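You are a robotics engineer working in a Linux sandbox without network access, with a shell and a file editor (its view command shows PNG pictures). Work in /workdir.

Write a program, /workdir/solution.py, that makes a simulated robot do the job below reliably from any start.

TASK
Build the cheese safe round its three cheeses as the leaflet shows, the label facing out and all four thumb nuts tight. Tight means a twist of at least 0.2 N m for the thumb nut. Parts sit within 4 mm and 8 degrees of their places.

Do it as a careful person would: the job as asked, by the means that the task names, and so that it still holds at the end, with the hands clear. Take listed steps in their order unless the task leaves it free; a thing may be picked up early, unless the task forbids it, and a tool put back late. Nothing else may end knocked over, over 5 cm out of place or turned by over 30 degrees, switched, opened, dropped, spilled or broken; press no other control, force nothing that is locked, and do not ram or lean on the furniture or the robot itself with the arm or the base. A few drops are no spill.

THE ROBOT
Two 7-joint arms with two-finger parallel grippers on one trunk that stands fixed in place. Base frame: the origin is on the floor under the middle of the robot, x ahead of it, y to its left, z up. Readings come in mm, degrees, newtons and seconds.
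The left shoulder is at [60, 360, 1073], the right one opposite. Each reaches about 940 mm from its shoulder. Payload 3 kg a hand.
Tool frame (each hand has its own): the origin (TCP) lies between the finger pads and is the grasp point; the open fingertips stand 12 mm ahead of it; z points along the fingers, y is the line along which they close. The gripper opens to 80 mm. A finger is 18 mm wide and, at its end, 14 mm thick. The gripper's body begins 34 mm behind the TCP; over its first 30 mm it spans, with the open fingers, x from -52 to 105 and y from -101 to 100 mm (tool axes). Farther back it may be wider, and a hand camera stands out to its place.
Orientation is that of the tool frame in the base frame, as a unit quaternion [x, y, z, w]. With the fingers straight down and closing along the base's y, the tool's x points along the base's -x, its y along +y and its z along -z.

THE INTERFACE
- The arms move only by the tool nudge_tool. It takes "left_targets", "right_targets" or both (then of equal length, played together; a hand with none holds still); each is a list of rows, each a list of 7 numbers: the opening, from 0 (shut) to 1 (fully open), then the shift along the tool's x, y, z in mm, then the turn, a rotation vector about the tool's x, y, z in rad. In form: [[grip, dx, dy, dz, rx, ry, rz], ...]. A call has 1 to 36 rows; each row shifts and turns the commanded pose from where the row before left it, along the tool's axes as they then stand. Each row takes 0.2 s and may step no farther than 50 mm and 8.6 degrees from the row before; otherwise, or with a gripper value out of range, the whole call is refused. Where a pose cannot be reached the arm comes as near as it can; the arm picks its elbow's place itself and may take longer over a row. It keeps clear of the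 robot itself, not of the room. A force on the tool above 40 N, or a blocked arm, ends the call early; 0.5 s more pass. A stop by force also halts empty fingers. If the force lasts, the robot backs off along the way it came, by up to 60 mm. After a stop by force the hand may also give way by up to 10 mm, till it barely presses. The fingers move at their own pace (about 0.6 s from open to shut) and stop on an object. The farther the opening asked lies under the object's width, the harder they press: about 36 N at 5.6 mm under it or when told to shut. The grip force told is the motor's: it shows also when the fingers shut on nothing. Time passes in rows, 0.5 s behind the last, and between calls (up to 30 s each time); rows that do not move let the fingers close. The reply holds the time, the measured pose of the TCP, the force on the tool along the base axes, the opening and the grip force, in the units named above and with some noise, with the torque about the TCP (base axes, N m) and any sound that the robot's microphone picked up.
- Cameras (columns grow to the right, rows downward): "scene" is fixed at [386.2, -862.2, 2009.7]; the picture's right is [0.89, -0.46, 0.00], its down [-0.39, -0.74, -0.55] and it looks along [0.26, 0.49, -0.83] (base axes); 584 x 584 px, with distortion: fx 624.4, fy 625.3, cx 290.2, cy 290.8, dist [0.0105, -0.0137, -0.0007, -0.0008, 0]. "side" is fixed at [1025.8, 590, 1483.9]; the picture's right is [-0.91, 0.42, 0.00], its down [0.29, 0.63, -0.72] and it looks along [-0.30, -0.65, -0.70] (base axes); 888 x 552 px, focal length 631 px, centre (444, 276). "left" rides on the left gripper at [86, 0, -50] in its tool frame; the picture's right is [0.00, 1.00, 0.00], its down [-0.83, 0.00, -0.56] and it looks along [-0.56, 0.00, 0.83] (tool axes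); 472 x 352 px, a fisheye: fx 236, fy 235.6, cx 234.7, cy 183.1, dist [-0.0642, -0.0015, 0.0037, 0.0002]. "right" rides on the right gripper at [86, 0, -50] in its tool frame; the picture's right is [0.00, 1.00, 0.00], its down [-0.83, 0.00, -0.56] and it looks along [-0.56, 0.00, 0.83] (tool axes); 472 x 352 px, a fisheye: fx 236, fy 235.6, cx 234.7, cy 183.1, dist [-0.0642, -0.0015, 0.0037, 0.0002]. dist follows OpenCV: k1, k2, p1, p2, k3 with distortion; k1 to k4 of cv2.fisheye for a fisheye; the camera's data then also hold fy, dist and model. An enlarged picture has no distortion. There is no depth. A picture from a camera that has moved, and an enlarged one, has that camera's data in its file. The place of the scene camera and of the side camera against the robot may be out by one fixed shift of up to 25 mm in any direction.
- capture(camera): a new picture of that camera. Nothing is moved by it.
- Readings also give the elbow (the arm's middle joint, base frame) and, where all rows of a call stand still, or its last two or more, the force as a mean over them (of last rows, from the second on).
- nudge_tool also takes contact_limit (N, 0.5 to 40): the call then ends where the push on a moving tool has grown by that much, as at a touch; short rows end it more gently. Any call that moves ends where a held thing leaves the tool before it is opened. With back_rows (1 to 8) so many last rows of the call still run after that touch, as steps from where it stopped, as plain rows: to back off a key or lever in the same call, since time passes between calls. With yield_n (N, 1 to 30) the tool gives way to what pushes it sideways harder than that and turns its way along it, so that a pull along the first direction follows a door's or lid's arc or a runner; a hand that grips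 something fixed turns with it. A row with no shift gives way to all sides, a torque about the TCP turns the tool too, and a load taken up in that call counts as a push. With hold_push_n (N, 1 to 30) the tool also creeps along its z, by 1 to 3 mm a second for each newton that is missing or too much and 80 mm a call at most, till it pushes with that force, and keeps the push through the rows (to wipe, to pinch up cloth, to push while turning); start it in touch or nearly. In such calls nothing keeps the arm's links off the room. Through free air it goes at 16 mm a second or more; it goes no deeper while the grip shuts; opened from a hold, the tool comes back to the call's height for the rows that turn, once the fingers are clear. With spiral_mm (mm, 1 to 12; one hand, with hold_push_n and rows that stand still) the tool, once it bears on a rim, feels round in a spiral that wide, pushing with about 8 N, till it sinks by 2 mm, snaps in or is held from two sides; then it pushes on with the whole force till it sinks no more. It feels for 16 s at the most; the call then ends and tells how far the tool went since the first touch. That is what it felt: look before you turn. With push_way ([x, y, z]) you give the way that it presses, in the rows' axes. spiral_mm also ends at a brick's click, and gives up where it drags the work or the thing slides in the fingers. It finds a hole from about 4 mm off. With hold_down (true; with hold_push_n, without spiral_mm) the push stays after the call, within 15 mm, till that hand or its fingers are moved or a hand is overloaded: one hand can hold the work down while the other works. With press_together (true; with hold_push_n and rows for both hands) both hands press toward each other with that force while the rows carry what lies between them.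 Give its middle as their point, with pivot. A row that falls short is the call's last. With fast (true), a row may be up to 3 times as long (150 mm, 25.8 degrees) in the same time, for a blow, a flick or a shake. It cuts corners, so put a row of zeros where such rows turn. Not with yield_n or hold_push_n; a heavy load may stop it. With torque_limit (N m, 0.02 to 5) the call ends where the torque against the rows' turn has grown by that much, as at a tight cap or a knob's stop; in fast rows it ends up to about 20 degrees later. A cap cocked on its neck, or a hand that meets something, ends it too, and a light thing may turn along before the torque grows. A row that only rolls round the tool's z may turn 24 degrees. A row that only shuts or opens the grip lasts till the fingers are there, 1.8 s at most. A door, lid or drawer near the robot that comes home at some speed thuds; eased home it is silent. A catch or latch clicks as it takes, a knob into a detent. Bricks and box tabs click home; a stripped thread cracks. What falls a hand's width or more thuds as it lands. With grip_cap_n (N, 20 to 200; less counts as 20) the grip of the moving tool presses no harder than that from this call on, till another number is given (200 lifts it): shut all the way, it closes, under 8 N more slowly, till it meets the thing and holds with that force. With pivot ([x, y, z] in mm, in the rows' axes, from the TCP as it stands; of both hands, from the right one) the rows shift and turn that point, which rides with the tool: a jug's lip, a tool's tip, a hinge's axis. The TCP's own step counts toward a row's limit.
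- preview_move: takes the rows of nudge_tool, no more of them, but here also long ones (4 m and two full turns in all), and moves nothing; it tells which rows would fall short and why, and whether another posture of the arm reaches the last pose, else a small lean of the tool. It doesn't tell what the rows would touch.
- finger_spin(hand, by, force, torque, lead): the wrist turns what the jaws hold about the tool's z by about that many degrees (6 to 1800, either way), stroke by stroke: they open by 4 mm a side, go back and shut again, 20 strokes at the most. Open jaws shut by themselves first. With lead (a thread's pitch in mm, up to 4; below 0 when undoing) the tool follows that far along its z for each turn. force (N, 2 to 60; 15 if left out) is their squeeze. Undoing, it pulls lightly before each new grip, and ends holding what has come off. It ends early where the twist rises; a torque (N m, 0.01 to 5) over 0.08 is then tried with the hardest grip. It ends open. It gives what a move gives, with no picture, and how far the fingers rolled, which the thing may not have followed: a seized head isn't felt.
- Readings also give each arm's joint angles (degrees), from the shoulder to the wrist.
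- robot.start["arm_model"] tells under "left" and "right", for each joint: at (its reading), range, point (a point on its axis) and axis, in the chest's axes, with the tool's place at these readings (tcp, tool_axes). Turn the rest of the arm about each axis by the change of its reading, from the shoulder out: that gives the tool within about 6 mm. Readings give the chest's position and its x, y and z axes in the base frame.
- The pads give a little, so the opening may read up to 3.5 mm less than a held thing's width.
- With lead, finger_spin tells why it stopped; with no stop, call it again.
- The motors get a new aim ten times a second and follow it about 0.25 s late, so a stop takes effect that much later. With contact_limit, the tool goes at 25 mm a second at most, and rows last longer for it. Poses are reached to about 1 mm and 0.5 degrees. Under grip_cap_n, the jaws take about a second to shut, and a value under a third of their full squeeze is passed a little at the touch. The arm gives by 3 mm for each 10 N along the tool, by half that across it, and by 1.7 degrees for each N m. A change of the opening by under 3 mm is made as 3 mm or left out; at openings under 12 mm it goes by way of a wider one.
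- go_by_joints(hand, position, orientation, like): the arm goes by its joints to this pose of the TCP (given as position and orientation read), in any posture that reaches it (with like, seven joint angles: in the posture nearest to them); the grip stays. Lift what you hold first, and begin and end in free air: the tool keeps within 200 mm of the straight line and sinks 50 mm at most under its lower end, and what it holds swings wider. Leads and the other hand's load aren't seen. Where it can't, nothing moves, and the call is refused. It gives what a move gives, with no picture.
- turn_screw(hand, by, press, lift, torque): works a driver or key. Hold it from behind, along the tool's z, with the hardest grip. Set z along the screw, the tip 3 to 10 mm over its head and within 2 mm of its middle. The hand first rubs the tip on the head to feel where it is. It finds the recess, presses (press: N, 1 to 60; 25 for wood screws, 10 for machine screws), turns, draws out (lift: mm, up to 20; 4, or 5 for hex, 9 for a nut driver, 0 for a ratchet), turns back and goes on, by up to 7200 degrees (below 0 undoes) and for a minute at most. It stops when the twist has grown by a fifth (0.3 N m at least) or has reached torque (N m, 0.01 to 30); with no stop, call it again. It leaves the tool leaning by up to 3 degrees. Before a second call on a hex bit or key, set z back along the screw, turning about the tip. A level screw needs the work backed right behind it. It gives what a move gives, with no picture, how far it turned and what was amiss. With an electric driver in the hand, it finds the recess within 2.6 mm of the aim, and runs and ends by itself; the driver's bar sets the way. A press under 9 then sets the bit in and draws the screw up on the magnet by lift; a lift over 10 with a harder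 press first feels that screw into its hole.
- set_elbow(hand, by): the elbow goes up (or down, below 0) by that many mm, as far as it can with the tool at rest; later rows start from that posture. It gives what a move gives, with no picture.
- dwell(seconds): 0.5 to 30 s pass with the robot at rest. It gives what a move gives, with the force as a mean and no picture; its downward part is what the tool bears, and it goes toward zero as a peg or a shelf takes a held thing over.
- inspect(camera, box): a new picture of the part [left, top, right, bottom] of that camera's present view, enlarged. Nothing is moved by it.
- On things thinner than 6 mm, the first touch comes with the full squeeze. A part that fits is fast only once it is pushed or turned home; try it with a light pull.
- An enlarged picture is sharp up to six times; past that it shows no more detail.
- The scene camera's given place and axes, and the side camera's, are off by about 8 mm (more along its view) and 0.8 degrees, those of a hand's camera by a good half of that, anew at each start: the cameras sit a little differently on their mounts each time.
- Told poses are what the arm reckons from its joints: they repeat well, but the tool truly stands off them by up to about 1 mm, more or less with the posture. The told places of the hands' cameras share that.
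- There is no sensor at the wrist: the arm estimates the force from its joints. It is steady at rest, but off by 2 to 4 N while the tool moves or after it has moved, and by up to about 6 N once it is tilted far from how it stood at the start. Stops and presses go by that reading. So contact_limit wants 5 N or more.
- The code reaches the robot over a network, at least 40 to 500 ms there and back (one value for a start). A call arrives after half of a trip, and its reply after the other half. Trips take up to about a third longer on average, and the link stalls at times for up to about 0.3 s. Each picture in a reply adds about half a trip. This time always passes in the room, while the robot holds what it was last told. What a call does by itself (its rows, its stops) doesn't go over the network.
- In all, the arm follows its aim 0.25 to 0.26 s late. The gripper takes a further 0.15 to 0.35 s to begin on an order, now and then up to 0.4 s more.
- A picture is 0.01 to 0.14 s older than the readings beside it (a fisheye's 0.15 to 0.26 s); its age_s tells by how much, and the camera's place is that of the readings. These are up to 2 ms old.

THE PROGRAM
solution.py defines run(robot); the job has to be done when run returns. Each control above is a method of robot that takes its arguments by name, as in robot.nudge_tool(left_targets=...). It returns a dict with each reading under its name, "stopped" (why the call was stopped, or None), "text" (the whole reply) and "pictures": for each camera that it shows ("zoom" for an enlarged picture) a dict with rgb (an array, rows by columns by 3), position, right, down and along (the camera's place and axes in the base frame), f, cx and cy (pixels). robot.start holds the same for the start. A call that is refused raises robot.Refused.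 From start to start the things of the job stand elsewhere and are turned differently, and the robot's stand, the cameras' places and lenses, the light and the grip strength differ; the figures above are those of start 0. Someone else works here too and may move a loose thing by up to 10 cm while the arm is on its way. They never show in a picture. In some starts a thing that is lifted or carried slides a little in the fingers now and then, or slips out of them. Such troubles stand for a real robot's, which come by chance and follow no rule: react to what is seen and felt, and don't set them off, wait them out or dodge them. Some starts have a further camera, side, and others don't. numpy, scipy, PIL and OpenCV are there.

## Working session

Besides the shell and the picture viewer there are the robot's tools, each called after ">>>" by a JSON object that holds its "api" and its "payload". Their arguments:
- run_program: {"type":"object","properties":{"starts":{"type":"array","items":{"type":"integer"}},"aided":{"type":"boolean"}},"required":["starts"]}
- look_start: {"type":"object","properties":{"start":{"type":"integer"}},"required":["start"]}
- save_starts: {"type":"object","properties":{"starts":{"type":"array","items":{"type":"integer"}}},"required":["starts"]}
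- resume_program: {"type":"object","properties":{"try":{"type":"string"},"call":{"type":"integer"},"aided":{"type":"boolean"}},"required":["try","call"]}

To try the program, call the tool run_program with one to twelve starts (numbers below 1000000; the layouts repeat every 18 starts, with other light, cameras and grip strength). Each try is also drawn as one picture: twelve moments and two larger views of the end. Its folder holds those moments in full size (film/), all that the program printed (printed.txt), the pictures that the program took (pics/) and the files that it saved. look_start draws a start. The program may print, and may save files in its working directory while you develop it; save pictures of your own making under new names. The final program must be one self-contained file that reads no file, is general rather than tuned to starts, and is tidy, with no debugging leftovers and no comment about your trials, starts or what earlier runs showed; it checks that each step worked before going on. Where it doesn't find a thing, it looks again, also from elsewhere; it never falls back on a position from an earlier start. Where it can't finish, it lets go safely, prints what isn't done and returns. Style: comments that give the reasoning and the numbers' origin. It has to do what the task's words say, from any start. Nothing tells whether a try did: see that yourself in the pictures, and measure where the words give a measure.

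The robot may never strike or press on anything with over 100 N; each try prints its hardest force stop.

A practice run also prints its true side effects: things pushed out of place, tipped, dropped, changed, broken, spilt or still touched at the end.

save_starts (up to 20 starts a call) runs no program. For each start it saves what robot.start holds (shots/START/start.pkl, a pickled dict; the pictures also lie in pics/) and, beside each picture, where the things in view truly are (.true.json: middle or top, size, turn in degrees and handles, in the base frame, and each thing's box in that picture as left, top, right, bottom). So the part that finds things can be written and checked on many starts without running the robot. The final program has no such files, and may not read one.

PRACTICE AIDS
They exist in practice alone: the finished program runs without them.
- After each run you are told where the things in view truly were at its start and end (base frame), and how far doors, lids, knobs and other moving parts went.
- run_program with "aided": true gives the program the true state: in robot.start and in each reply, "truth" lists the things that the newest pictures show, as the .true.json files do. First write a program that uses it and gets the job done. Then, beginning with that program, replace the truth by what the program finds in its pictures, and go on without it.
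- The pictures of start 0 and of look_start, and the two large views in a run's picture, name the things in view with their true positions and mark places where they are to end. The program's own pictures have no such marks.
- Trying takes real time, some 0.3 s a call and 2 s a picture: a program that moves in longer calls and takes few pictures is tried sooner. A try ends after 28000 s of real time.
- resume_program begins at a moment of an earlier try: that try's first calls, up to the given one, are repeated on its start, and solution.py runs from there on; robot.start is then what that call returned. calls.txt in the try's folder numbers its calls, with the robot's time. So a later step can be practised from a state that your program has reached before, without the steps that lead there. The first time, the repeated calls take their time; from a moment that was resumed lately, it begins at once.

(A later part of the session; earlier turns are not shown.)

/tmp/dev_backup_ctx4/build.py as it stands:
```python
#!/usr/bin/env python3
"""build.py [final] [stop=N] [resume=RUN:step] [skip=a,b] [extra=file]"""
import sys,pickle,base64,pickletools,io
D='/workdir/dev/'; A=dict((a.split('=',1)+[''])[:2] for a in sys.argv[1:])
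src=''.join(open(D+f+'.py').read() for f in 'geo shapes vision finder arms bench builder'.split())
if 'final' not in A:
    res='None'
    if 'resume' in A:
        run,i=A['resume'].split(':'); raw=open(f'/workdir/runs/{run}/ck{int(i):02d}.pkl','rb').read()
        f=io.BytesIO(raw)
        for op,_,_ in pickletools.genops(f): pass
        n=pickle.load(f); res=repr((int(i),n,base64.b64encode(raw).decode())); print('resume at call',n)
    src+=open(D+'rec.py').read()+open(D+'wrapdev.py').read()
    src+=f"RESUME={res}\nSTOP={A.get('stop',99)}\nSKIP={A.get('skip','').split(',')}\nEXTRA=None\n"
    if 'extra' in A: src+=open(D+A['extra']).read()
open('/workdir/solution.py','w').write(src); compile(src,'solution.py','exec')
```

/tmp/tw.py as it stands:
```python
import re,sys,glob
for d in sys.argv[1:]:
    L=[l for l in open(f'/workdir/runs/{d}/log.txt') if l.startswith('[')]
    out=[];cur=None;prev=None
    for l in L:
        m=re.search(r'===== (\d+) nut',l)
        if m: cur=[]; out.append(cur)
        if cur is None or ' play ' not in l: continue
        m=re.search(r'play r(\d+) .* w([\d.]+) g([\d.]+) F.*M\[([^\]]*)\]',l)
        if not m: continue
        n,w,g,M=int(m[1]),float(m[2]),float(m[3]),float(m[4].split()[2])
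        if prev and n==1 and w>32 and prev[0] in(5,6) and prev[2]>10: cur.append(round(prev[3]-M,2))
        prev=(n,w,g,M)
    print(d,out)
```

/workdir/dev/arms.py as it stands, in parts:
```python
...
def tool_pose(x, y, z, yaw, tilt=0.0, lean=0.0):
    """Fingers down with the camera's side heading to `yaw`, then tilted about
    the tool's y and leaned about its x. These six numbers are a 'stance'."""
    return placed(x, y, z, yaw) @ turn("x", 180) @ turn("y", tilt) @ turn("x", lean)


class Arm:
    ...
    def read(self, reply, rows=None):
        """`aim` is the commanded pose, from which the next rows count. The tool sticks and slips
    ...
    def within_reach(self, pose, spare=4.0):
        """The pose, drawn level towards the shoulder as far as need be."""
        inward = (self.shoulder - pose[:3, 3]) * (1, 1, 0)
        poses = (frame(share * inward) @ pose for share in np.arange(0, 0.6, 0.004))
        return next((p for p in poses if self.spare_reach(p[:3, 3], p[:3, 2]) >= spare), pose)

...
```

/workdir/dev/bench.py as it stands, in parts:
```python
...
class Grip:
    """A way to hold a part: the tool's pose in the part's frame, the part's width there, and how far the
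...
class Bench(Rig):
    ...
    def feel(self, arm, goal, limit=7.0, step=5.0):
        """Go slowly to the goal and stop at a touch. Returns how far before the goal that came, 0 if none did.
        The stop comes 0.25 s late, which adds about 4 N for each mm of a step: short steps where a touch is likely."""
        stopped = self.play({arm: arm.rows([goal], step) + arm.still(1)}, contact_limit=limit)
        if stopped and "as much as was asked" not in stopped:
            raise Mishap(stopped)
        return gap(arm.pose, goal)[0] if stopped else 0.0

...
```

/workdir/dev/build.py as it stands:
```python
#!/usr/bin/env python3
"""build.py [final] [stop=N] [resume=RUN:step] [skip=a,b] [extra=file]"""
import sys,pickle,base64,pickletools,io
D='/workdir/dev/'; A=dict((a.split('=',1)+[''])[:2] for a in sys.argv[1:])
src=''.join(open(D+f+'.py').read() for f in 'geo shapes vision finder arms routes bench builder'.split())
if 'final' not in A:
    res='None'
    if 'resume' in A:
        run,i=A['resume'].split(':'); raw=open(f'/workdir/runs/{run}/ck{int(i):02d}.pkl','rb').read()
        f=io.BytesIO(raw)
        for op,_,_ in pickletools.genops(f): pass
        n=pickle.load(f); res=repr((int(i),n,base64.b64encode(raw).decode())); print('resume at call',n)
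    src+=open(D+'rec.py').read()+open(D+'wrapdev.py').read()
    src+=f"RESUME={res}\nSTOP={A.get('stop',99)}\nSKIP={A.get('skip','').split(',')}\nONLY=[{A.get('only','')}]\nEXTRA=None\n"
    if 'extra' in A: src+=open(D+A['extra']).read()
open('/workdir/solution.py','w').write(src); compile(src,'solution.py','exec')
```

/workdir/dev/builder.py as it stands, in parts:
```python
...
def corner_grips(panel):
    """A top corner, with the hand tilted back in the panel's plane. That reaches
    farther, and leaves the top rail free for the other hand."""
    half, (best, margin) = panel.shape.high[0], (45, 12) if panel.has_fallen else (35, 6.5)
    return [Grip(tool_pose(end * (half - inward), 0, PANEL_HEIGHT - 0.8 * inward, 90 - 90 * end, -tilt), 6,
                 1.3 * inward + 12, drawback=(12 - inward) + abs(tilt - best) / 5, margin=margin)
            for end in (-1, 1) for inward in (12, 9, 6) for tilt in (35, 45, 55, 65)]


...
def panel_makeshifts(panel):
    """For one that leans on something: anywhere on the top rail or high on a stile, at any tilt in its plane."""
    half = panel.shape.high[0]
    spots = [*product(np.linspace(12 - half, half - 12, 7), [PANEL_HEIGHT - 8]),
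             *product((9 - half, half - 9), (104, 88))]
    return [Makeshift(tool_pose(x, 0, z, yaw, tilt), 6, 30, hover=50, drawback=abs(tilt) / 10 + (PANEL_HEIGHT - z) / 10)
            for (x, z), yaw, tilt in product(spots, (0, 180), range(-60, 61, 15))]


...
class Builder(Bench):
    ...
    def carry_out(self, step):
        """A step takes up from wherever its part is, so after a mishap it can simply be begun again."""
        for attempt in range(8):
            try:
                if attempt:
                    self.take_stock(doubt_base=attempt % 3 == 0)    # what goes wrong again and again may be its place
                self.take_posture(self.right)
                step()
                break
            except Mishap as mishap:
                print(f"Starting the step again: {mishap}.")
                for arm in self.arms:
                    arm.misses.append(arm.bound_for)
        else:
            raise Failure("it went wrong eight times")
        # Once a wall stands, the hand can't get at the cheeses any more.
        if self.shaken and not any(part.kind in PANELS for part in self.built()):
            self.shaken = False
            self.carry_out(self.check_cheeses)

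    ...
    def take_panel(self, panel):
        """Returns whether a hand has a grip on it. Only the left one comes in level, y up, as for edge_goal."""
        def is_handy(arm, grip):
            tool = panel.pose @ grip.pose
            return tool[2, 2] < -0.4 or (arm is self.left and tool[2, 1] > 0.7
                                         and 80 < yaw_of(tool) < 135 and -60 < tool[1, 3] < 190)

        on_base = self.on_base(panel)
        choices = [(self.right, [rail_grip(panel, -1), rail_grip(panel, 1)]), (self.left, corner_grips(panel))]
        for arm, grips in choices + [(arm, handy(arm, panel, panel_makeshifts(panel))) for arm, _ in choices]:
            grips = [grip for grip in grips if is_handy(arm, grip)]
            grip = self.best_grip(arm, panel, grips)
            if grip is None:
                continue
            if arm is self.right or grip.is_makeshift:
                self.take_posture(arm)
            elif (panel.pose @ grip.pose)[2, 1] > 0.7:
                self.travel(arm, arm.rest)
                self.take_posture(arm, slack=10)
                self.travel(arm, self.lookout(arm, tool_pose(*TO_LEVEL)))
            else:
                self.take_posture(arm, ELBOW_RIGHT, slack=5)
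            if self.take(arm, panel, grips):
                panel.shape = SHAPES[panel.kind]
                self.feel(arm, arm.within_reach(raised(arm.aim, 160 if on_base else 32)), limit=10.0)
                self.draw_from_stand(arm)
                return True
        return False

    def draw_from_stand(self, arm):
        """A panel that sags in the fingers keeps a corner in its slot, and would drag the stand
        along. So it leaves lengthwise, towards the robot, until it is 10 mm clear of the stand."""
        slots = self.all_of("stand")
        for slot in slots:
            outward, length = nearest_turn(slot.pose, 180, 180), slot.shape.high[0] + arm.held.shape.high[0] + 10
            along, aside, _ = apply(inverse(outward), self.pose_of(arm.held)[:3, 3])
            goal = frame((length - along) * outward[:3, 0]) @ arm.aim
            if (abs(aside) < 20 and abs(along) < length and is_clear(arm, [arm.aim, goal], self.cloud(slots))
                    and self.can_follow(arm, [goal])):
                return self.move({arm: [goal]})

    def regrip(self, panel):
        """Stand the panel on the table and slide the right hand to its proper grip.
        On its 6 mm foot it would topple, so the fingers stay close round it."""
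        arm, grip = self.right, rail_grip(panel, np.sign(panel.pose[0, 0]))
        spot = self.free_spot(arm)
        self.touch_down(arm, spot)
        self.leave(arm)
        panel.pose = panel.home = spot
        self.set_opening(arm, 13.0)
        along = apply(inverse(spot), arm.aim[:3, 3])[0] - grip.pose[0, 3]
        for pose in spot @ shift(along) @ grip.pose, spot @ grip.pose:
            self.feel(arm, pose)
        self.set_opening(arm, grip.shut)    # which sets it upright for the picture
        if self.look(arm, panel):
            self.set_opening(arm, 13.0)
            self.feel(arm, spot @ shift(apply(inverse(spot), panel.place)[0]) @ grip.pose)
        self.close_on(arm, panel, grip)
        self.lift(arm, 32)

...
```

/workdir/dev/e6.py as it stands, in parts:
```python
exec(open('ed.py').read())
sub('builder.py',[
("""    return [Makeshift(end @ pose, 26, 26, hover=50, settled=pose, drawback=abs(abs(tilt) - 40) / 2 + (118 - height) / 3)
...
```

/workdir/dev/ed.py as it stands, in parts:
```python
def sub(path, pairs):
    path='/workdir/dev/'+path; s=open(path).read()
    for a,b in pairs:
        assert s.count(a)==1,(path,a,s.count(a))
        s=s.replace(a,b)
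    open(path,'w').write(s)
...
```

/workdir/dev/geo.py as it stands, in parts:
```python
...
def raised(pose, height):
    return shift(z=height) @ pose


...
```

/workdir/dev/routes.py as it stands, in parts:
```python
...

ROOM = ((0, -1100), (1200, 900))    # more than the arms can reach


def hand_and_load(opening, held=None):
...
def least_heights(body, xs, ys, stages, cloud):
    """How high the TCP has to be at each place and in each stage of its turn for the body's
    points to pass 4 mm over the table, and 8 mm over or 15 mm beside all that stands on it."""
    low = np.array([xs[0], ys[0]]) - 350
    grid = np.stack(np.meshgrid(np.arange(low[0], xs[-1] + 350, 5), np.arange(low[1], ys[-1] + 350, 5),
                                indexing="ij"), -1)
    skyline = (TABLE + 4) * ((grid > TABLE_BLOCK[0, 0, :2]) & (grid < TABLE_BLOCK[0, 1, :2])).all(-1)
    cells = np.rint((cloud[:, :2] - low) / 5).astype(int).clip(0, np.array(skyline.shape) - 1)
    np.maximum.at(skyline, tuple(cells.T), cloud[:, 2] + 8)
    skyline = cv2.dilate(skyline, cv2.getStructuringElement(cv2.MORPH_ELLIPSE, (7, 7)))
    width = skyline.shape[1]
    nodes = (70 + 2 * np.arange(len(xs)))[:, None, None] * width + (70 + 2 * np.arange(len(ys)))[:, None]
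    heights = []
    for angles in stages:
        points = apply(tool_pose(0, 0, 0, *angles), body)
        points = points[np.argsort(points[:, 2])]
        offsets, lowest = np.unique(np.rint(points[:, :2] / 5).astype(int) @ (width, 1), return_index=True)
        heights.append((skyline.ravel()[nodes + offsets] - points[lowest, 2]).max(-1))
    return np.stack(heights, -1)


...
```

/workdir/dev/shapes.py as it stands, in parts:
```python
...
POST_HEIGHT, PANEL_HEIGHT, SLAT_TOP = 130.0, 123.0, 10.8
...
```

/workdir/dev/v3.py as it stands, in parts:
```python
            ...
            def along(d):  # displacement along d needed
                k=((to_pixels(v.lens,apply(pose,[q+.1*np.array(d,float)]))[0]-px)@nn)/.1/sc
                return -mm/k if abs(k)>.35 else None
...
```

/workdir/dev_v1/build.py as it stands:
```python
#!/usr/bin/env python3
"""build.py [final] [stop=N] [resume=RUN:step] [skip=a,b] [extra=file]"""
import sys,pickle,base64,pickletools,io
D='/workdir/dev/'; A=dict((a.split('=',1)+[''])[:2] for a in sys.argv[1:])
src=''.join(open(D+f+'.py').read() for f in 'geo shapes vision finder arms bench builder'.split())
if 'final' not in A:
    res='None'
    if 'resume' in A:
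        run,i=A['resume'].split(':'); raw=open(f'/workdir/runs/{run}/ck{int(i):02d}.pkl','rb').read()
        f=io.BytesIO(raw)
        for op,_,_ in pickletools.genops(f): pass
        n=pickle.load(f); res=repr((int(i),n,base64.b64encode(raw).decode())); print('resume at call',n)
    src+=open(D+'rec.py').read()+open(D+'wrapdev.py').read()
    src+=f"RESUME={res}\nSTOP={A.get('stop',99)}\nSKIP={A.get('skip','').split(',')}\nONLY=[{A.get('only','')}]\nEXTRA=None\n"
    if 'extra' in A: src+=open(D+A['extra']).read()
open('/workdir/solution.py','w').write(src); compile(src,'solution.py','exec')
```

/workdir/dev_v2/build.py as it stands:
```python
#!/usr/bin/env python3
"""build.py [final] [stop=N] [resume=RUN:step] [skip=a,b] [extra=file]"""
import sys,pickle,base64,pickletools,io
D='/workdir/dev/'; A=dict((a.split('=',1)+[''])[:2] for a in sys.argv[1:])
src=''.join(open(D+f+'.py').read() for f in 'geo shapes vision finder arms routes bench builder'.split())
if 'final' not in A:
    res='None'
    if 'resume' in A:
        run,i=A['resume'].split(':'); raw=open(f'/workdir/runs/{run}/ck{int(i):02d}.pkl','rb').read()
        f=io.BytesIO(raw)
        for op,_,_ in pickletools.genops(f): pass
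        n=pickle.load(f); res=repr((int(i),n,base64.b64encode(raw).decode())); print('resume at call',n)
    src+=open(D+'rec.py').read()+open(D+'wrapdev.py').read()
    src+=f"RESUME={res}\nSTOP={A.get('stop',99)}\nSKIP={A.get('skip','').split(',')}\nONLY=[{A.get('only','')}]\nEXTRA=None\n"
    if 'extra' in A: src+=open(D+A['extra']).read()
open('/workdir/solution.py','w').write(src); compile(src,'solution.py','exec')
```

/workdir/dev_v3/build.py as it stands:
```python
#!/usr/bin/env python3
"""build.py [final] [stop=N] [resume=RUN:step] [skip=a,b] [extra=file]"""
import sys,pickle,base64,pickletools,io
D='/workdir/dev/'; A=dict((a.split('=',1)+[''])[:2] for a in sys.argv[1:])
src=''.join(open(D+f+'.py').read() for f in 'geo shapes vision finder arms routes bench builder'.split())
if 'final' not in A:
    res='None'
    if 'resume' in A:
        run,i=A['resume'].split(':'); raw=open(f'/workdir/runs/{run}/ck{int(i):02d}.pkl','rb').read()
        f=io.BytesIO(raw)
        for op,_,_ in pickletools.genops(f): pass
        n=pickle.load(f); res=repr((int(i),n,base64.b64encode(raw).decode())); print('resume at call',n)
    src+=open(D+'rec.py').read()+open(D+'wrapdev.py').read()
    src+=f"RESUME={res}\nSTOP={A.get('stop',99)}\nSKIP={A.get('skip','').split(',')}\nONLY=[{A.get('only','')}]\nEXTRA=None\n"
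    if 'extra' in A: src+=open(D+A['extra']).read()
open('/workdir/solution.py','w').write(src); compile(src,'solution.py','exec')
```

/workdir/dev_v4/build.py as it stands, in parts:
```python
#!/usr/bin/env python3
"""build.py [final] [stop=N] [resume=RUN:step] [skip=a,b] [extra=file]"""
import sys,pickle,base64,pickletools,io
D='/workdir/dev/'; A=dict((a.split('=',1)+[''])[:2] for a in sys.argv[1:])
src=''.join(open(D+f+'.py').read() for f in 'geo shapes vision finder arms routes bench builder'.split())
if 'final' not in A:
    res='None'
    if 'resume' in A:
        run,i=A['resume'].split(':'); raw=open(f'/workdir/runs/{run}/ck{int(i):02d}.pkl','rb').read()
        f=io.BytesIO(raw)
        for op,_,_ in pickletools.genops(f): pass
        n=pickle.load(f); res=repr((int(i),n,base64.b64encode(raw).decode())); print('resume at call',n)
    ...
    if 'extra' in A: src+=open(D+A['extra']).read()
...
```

```bash
cd /workdir; python3 - <<'E'
exec(open('dev/ed.py').read())
sub('builder.py',[('''    half, (best, margin) = panel.shape.high[0], (45, 12) if panel.has_fallen else (35, 6.5)
    return [Grip(tool_pose(end * (half - inward), 0, PANEL_HEIGHT - 0.8 * inward, 90 - 90 * end, -tilt), 6,
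                 1.3 * inward + 12, drawback=(12 - inward) + abs(tilt - best) / 5, margin=margin)
''','''    half = panel.shape.high[0]
    return [Grip(tool_pose(end * (half - inward), 0, PANEL_HEIGHT - 0.8 * inward, 90 - 90 * end, -tilt), 6,
                 1.3 * inward + 12, drawback=(12 - inward) + abs(tilt - 45) / 5, margin=12 if panel.has_fallen else 6.5)
'''),
('''                self.feel(arm, arm.within_reach(raised(arm.aim, 160 if on_base else 32)), limit=10.0)
                self.draw_from_stand(arm)
''','''                # The slots are 24 mm deep, and a foot that is left in one would drag the stand along.
                self.feel(arm, arm.within_reach(raised(arm.aim, 160 if on_base else 24 + HEADROOM)), limit=10.0)
''')])
s=open('dev/builder.py').read()
a=s.index('    def draw_from_stand'); b=s.index('    def regrip')
open('dev/builder.py','w').write(s[:a]+s[b:])
sub('routes.py',[('''ROOM = ((0, -1100), (1200, 900))    # more than the arms can reach
''','''ROOM = ((0, -1100), (1200, 900))    # more than the arms can reach
HEADROOM = 20       # a load still clears things by this much when it has slid down the pads, which are 18 mm long
'''),
('points to pass 4 mm over the table, and 8 mm over or 15 mm beside all that stands on it."""','points to pass 4 mm over the table, and well over or 15 mm beside all that stands on it."""'),
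('cloud[:, 2] + 8)','cloud[:, 2] + HEADROOM)')])
E
grep -n "pad" dev/shapes.py dev/geo.py dev/vision.py | head; python3 dev/build.py; timeout 280 bash dev/fakeall.sh 0 clear; grep -h J6 /tmp/f{0..17}.txt | sed -E 's/\([0-9]+, [0-9]{1,2}, [0-9]+\),? ?//g'; bash dev/fsum.sh 0 4 | cut -c1-200;  grep -h "^{'roof" /tmp/f{0..5}.txt
```

```text
dev/vision.py:19:# a held one can sink and swing between the pads (tool axes).
J6 [(19, 125, 129), (44, 116, 120), (29, 105, 116), (30, 123, 98)]
J6 [(37, 116, 128), (37, 100, 115), (42, 102, 111), (37, 125, 113)]
J6 [(39, 114, 128), (37, 123, 109)]
J6 [(22, 123, 131), (41, 113, 128), (30, 103, 123), (26, 124, 107)]
J6 [(17, 126, 126), (30, 101, 111), (42, 112, 109), (20, 114, 93)]
J6 [(17, 124, 116), (30, 101, 108), (40, 109, 105), (22, 107, 82), ]
J6 [(18, 127, 136), (26, 103, 121), (38, 112, 120), (21, 119, 107), ]
J6 [(23, 126, 137), (43, 114, 132), (30, 104, 127), (28, 127, 112)]
J6 [(39, 116, 123), (37, 101, 120), (42, 102, 110), (38, 125, 113)]
J6 [(18, 130, 138), (28, 107, 124), (39, 114, 126), (21, 116, 98)]
J6 [(25, 125, 135), (40, 111, 129), (30, 102, 121), (26, 124, 111), ]
J6 [(47, 108, 120), (40, 119, 112)]
J6 [(20, 125, 135), (42, 113, 122), (30, 104, 125), (28, 126, 106)]
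J6 [(21, 127, 139), (27, 107, 132), (39, 112, 128), (19, 124, 113)]
J6 [(20, 123, 118), (41, 110, 110), (20, 115, 97)]
J6 [(39, 116, 125), (37, 100, 118), (41, 100, 108), (35, 124, 112)]
J6 [(39, 113, 127), (35, 102, 127), (32, 120, 110)]
J6 [(38, 115, 127), (37, 100, 115), (42, 101, 114), (37, 125, 114)]
== 0 sim 1077 cpu 16 |
== 1 sim 1086 cpu 17 |
== 2 sim 1078 cpu 16 |
== 3 sim 1064 cpu 20 |
== 4 sim 1031 cpu 15 |
== 5 sim 1100 cpu 17 |
== 6 sim 1103 cpu 17 |
== 7 sim 1057 cpu 16 |
== 8 sim 1075 cpu 17 |
== 9 sim 1073 cpu 16 |
== 10 sim 1073 cpu 17 |
== 11 sim 1053 cpu 15 |
== 12 sim 1124 cpu 21 |
== 13 sim 1080 cpu 18 |
== 14 sim 1058 cpu 16 |
== 15 sim 1053 cpu 19 |
== 16 sim 1063 cpu 14 |
== 17 sim 1075 cpu 16 |
{'roof': [861.0, 437.0, 374.0], 'rack': [721.0, 335.0, 214.0], 'cheese': [1577.0, 1205.0, 709.0], 'post': [3954.0, 1791.0, 1507.0], 'panel': [3927.0, 2358.0, 925.0], 'nut': [2743.0, 1727.0, 1413.0]}
{'roof': [936.0, 430.0, 381.0], 'rack': [767.0, 335.0, 212.0], 'cheese': [1603.0, 1210.0, 733.0], 'post': [4183.0, 1676.0, 1448.0], 'panel': [4367.0, 2328.0, 942.0], 'nut': [2669.0, 1715.0, 1408.0]}
{'roof': [934.0, 444.0, 381.0], 'rack': [663.0, 332.0, 225.0], 'cheese': [1602.0, 1202.0, 754.0], 'post': [4224.0, 1689.0, 1461.0], 'panel': [4135.0, 2080.0, 941.0], 'nut': [2695.0, 1657.0, 1347.0]}
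{'roof': [853.0, 429.0, 378.0], 'rack': [684.0, 310.0, 207.0], 'cheese': [1473.0, 1271.0, 813.0], 'post': [3340.0, 1724.0, 1275.0], 'panel': [3880.0, 2490.0, 911.0], 'nut': [2417.0, 1719.0, 1405.0]}
{'roof': [891.0, 428.0, 378.0], 'rack': [741.0, 339.0, 217.0], 'cheese': [1572.0, 1237.0, 689.0], 'post': [3812.0, 1681.0, 1461.0], 'panel': [3721.0, 2412.0, 942.0], 'nut': [2869.0, 1737.0, 1429.0]}
{'roof': [895.0, 440.0, 378.0], 'rack': [795.0, 583.0, 485.0], 'cheese': [1647.0, 1210.0, 769.0], 'post': [4001.0, 1527.0, 1278.0], 'panel': [3386.0, 2351.0, 954.0], 'nut': [2775.0, 1684.0, 1375.0]}
```

```bash
cd /workdir; sed -i 's/^HEADROOM = 20 .*/HEADROOM = 20       # under a carried load, which can slide down by about 12 mm before it leaves the fingers/' dev/routes.py; for r in 59 60 61 63 65 66 67 68 69 70; do echo "== $r"; grep -E "^\[.*(=====|PRINT|thud)" runs/022_start$r/log.txt | sed -E 's/ w[0-9.]+ g.*thud/ thud/; s/; the commanded.*//; s/Starting the step again: //; s/ +/ /g' | awk '/=====/{h=$0; next} {if(h!=""){print h; h=""} print}' | cut -c1-140; done
```

```text
== 59
[561 1217] ===== 20 nut 4
[563 1224] PRINT the nut isn't where it was.
[640 1415] PRINT DONE 1415
== 60
[595 1180] ===== 20 nut 4
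[660 1342] PRINT DONE 1342
== 61
[583 1089] ===== 20 nut 4
[640 1232] PRINT DONE 1232
== 63
[104 171] ===== 8 post 1
[111 187] PRINT stopped in row 17 (right hand): the held thing left the tool
[343 618] ===== 14 short panel
[398 697] PRINT the short panel hangs askew in the fingers.
[651 1259] ===== 20 nut 4
[697 1385] PRINT DONE 1385
== 65
[408 647] ===== 17 nut 1
[436 723] PRINT the nut isn't between the fingers.
[576 1096] ===== 20 nut 4
[625 1221] PRINT DONE 1221
== 66
[521 1086] ===== 19 nut 3
[523 1092] PRINT the nut isn't where it was.
[583 1265] ===== 20 nut 4
[626 1399] PRINT DONE 1399
== 67
[167 298] ===== 10 post 3
[189 336] PRINT stopped in row 8 (right hand): the held thing left the tool
[340 630] ===== 14 short panel
[362 672] PRINT stopped in row 14 (right hand): the held thing left the tool
[565 1101] ===== 17 nut 1
[572 1114] play r30 [ 730.4 -257.9 870.1 252.34 -0.02 0.16] thud
[572 1114] PRINT stopped in row 12 (right hand): the held thing left the tool
[714 1503] ===== 20 nut 4
[738 1545] PRINT stopped in row 16 (right hand): the held thing left the tool
[816 1731] PRINT DONE 1731
== 68
[21 34] ===== 1 clear the roof out of the way
[23 52] PRINT the roof isn't where it was.
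[583 1298] ===== 20 nut 4
[626 1431] PRINT DONE 1431
== 69
[141 272] ===== 9 post 2
[147 286] PRINT the post has left the fingers.
[232 482] ===== 12 long panel
[243 507] PRINT stopped in row 19 (left hand): the held thing left the tool
[396 886] ===== 14 short panel
[418 930] PRINT stopped in row 7 (right hand): the held thing left the tool
[785 1958] ===== 20 nut 4
[866 2162] PRINT DONE 2162
== 70
[20 25] ===== 1 clear the roof out of the way
[22 46] PRINT the roof isn't where it was.
[273 525] ===== 13 short panel
[297 572] PRINT the base isn't where it was.
[422 799] ===== 16 roof
[424 803] PRINT the base isn't where it was.
[617 1386] ===== 20 nut 4
[690 1588] PRINT DONE 1588
```

```bash
cd /workdir; dev/lg 022_start65 17 18 150 | sed -n 14,50p; python3 /tmp/tw.py runs/022_* 2>&1 | tail -15 | cut -c1-200
```

```text
[422 669] play r2 [ 738.4 -540.7 924.7 350.13 -0.12 0.1 ] w23.6 g36.8 F[-2.2 0.7 -0.6] 
[423 671] STOP
[423 671] play r10 [ 737.9 -540.9 920.5 350.13 -0.24 0.09] w23.6 g37.3 F[-1.9 1.1 0.7] CL6 
[424 674] play r14 [ 738.3 -541.5 919.1 71.2 -0.28 0.2 ] w23.6 g36.9 F[-3. -1. -0.4] 
[425 676] play r6 [ 738.3 -541.1 915.2 71.29 -0.35 0.11] w23.6 g36.7 F[-1.7 -1.7 1.2] CL6 
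[426 681] play r15 [ 738.5 -540.8 913.9 349.33 -0.02 0.23] w24.2 g17.5 F[-2.3 -0.3 -0.1] {'grip_cap_n': 32} 
[427 685] play r15 [ 738.6 -540.6 913.1 69.38 0.06 -0.32] w24.2 g17.7 F[-2. 1.5 0.9] 
[428 689] play r15 [ 738.6 -540.8 914.6 349.79 -0.22 -0.13] w24.5 g17.7 F[-2.1 1.5 -0.9] {'grip_cap_n': 32} 
[429 693] play r15 [ 738.4 -540.6 913.7 69.8 0.09 -0.07] w24.5 g18.0 F[-0.3 1.5 1.1] 
[430 698] play r15 [ 738.1 -540.9 913.4 350.02 -0.25 0.21] w23.9 g17.2 F[-1.6 0.4 0. ] {'grip_cap_n': 32} 
[431 702] play r15 [ 738.4 -541. 912.5 70.05 0.09 -0.07] w23.9 g17.5 F[-1.7 0.2 -0.4] 
[432 706] play r15 [ 738.7 -540.8 912.6 350.13 0.1 0.12] w24.5 g17.3 F[-2.5 1. 0. ] {'grip_cap_n': 32} 
[433 710] play r15 [ 738.4 -540.3 911.6 70.21 -0.07 -0.09] w24.2 g18.1 F[0.1 2.3 0. ] 
[434 715] play r15 [ 738.7 -540.8 912.2 350.24 -0.12 0.1 ] w24.5 g18.2 F[-2.2 1.2 1.9] {'grip_cap_n': 32} 
[435 718] play r15 [ 738.5 -540.6 911.3 70.05 0.23 0.12] w24.5 g18.0 F[0. 0.8 1.1] 
[436 723] play r15 [ 738.4 -540.8 910.8 350.13 0.02 -0.23] w24.5 g0.1 F[-1.7 1.2 0.5] {'grip_cap_n': 32} 
[436 723] PRINT Starting the step again: the nut isn't between the fingers.
[437 724] play l2 [ 639.3 470.3 1019.2 180. -0.11 -0.11] w19.5 g0.0 F[ 2.8 0.1 -0.7] r2 [ 738.4 -540.8 910.8 350.13 0.02 -0.23] w23.9 g17.4 F[-1.1 1.6
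[438 725] play r1 [ 738.3 -540.8 910.8 350.13 0.02 -0.23] w38.1 g0.0 F[-1.4 1.6 0.3] 
[439 727] play r10 [ 738.5 -541. 954.8 350.13 0.02 -0.23] w38.1 g0.0 F[-1.5 0.9 -0.3] CL12 
[440 732] play r23 [ 630.4 -539.8 1019.3 180.23 -0.11 -0.11] w38.1 g0.0 F[-1.3 1.2 -0.1] 
[442 736] play r5 [ 737.8 -541. 955.3 209.8 0.16 -0.28] w38.1 g0.0 F[-3.5 -0.2 0.9] 
[443 736] fit nut sup 1.00 d [-0.24 -0.57 0.15 0. -0. 0. ] at [ 738.26 -541.17 896.18 0. 0. ]
[444 737] play r1 [ 738.5 -542.1 932.2 210.27 0.05 -0.25] w38.1 g0.1 F[-0.8 1.9 -0.5] 
[445 739] play r6 [ 737.9 -540.8 911. 210.27 0.01 0.47] w38.1 g0.1 F[-0.9 0.9 1.5] CL7 
[446 740] play r1 [ 737.9 -540.8 910.9 210.27 -0.02 0.36] w24.2 g29.6 F[-0.9 1. 1.5] 
[447 744] play r9 [ 737.7 -540.8 911. 350.02 -0.01 0.11] w23.9 g17.8 F[-1.7 -0.3 1.1] {'grip_cap_n': 32} 
[448 747] play r15 [ 738. -541.5 910.1 69.89 0.03 -0.16] w23.9 g17.9 F[-2.5 2.1 1.5] 
[449 752] play r15 [ 737.9 -541.3 910. 350.02 -0.01 0.11] w24.5 g17.6 F[-0.7 1.5 0.2] {'grip_cap_n': 32} 
[450 755] play r15 [ 738. -541.5 909.3 70.05 0.23 0.12] w24.2 g17.5 F[-1.4 0.6 0.9] 
[451 760] play r15 [ 738.1 -541.4 909.8 349.79 -0.34 -0.03] w24.5 g17.5 F[-1.8 1.6 -0.9] {'grip_cap_n': 32} 
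[452 764] play r15 [ 737.8 -541.5 909.5 69.8 -0.16 -0.03] w23.9 g18.1 F[ 0. 1.8 -0.5] 
[453 769] play r15 [ 737.7 -541.9 908.8 350.24 0.1 0.12] w24.5 g17.8 F[-1.5 -2. 0.7] {'grip_cap_n': 32} 
[454 773] play r15 [ 738.6 -540.4 909.1 70.05 -0.16 -0.03] w24.2 g18.0 F[-2.1 2.8 0.1] 
[455 778] play r15 [ 738.3 -542.6 909. 350.13 0.23 0.02] w24.5 g18.0 F[-0.9 -1.4 -0.8] {'grip_cap_n': 32} 
[456 782] play r15 [ 738.3 -540.5 909. 70.3 0.09 -0.07] w24.5 g19.4 F[-2.3 3.4 -1.2] 
[457 786] play r15 [ 737.7 -542.7 908.9 350.02 -0.01 0.11] w24.5 g18.4 F[-0.2 -2.7 0.2] {'grip_cap_n': 32} 
Traceback (most recent call last):
  File "/tmp/tw.py", line 3, in <module>
    L=[l for l in open(f'/workdir/runs/{d}/log.txt') if l.startswith('[')]
                  ~~~~^^^^^^^^^^^^^^^^^^^^^^^^^^^^^^
FileNotFoundError: [Errno 2] No such file or directory: '/workdir/runs/runs/022_start59/log.txt'
```

```bash
cd /workdir; python3 dev/build.py final; python3 dev/unused.py; python3 dev/build.py; rm -rf dev_v8; cp -r dev dev_v8
```

```text
arg goal_cost yaws
[]
```

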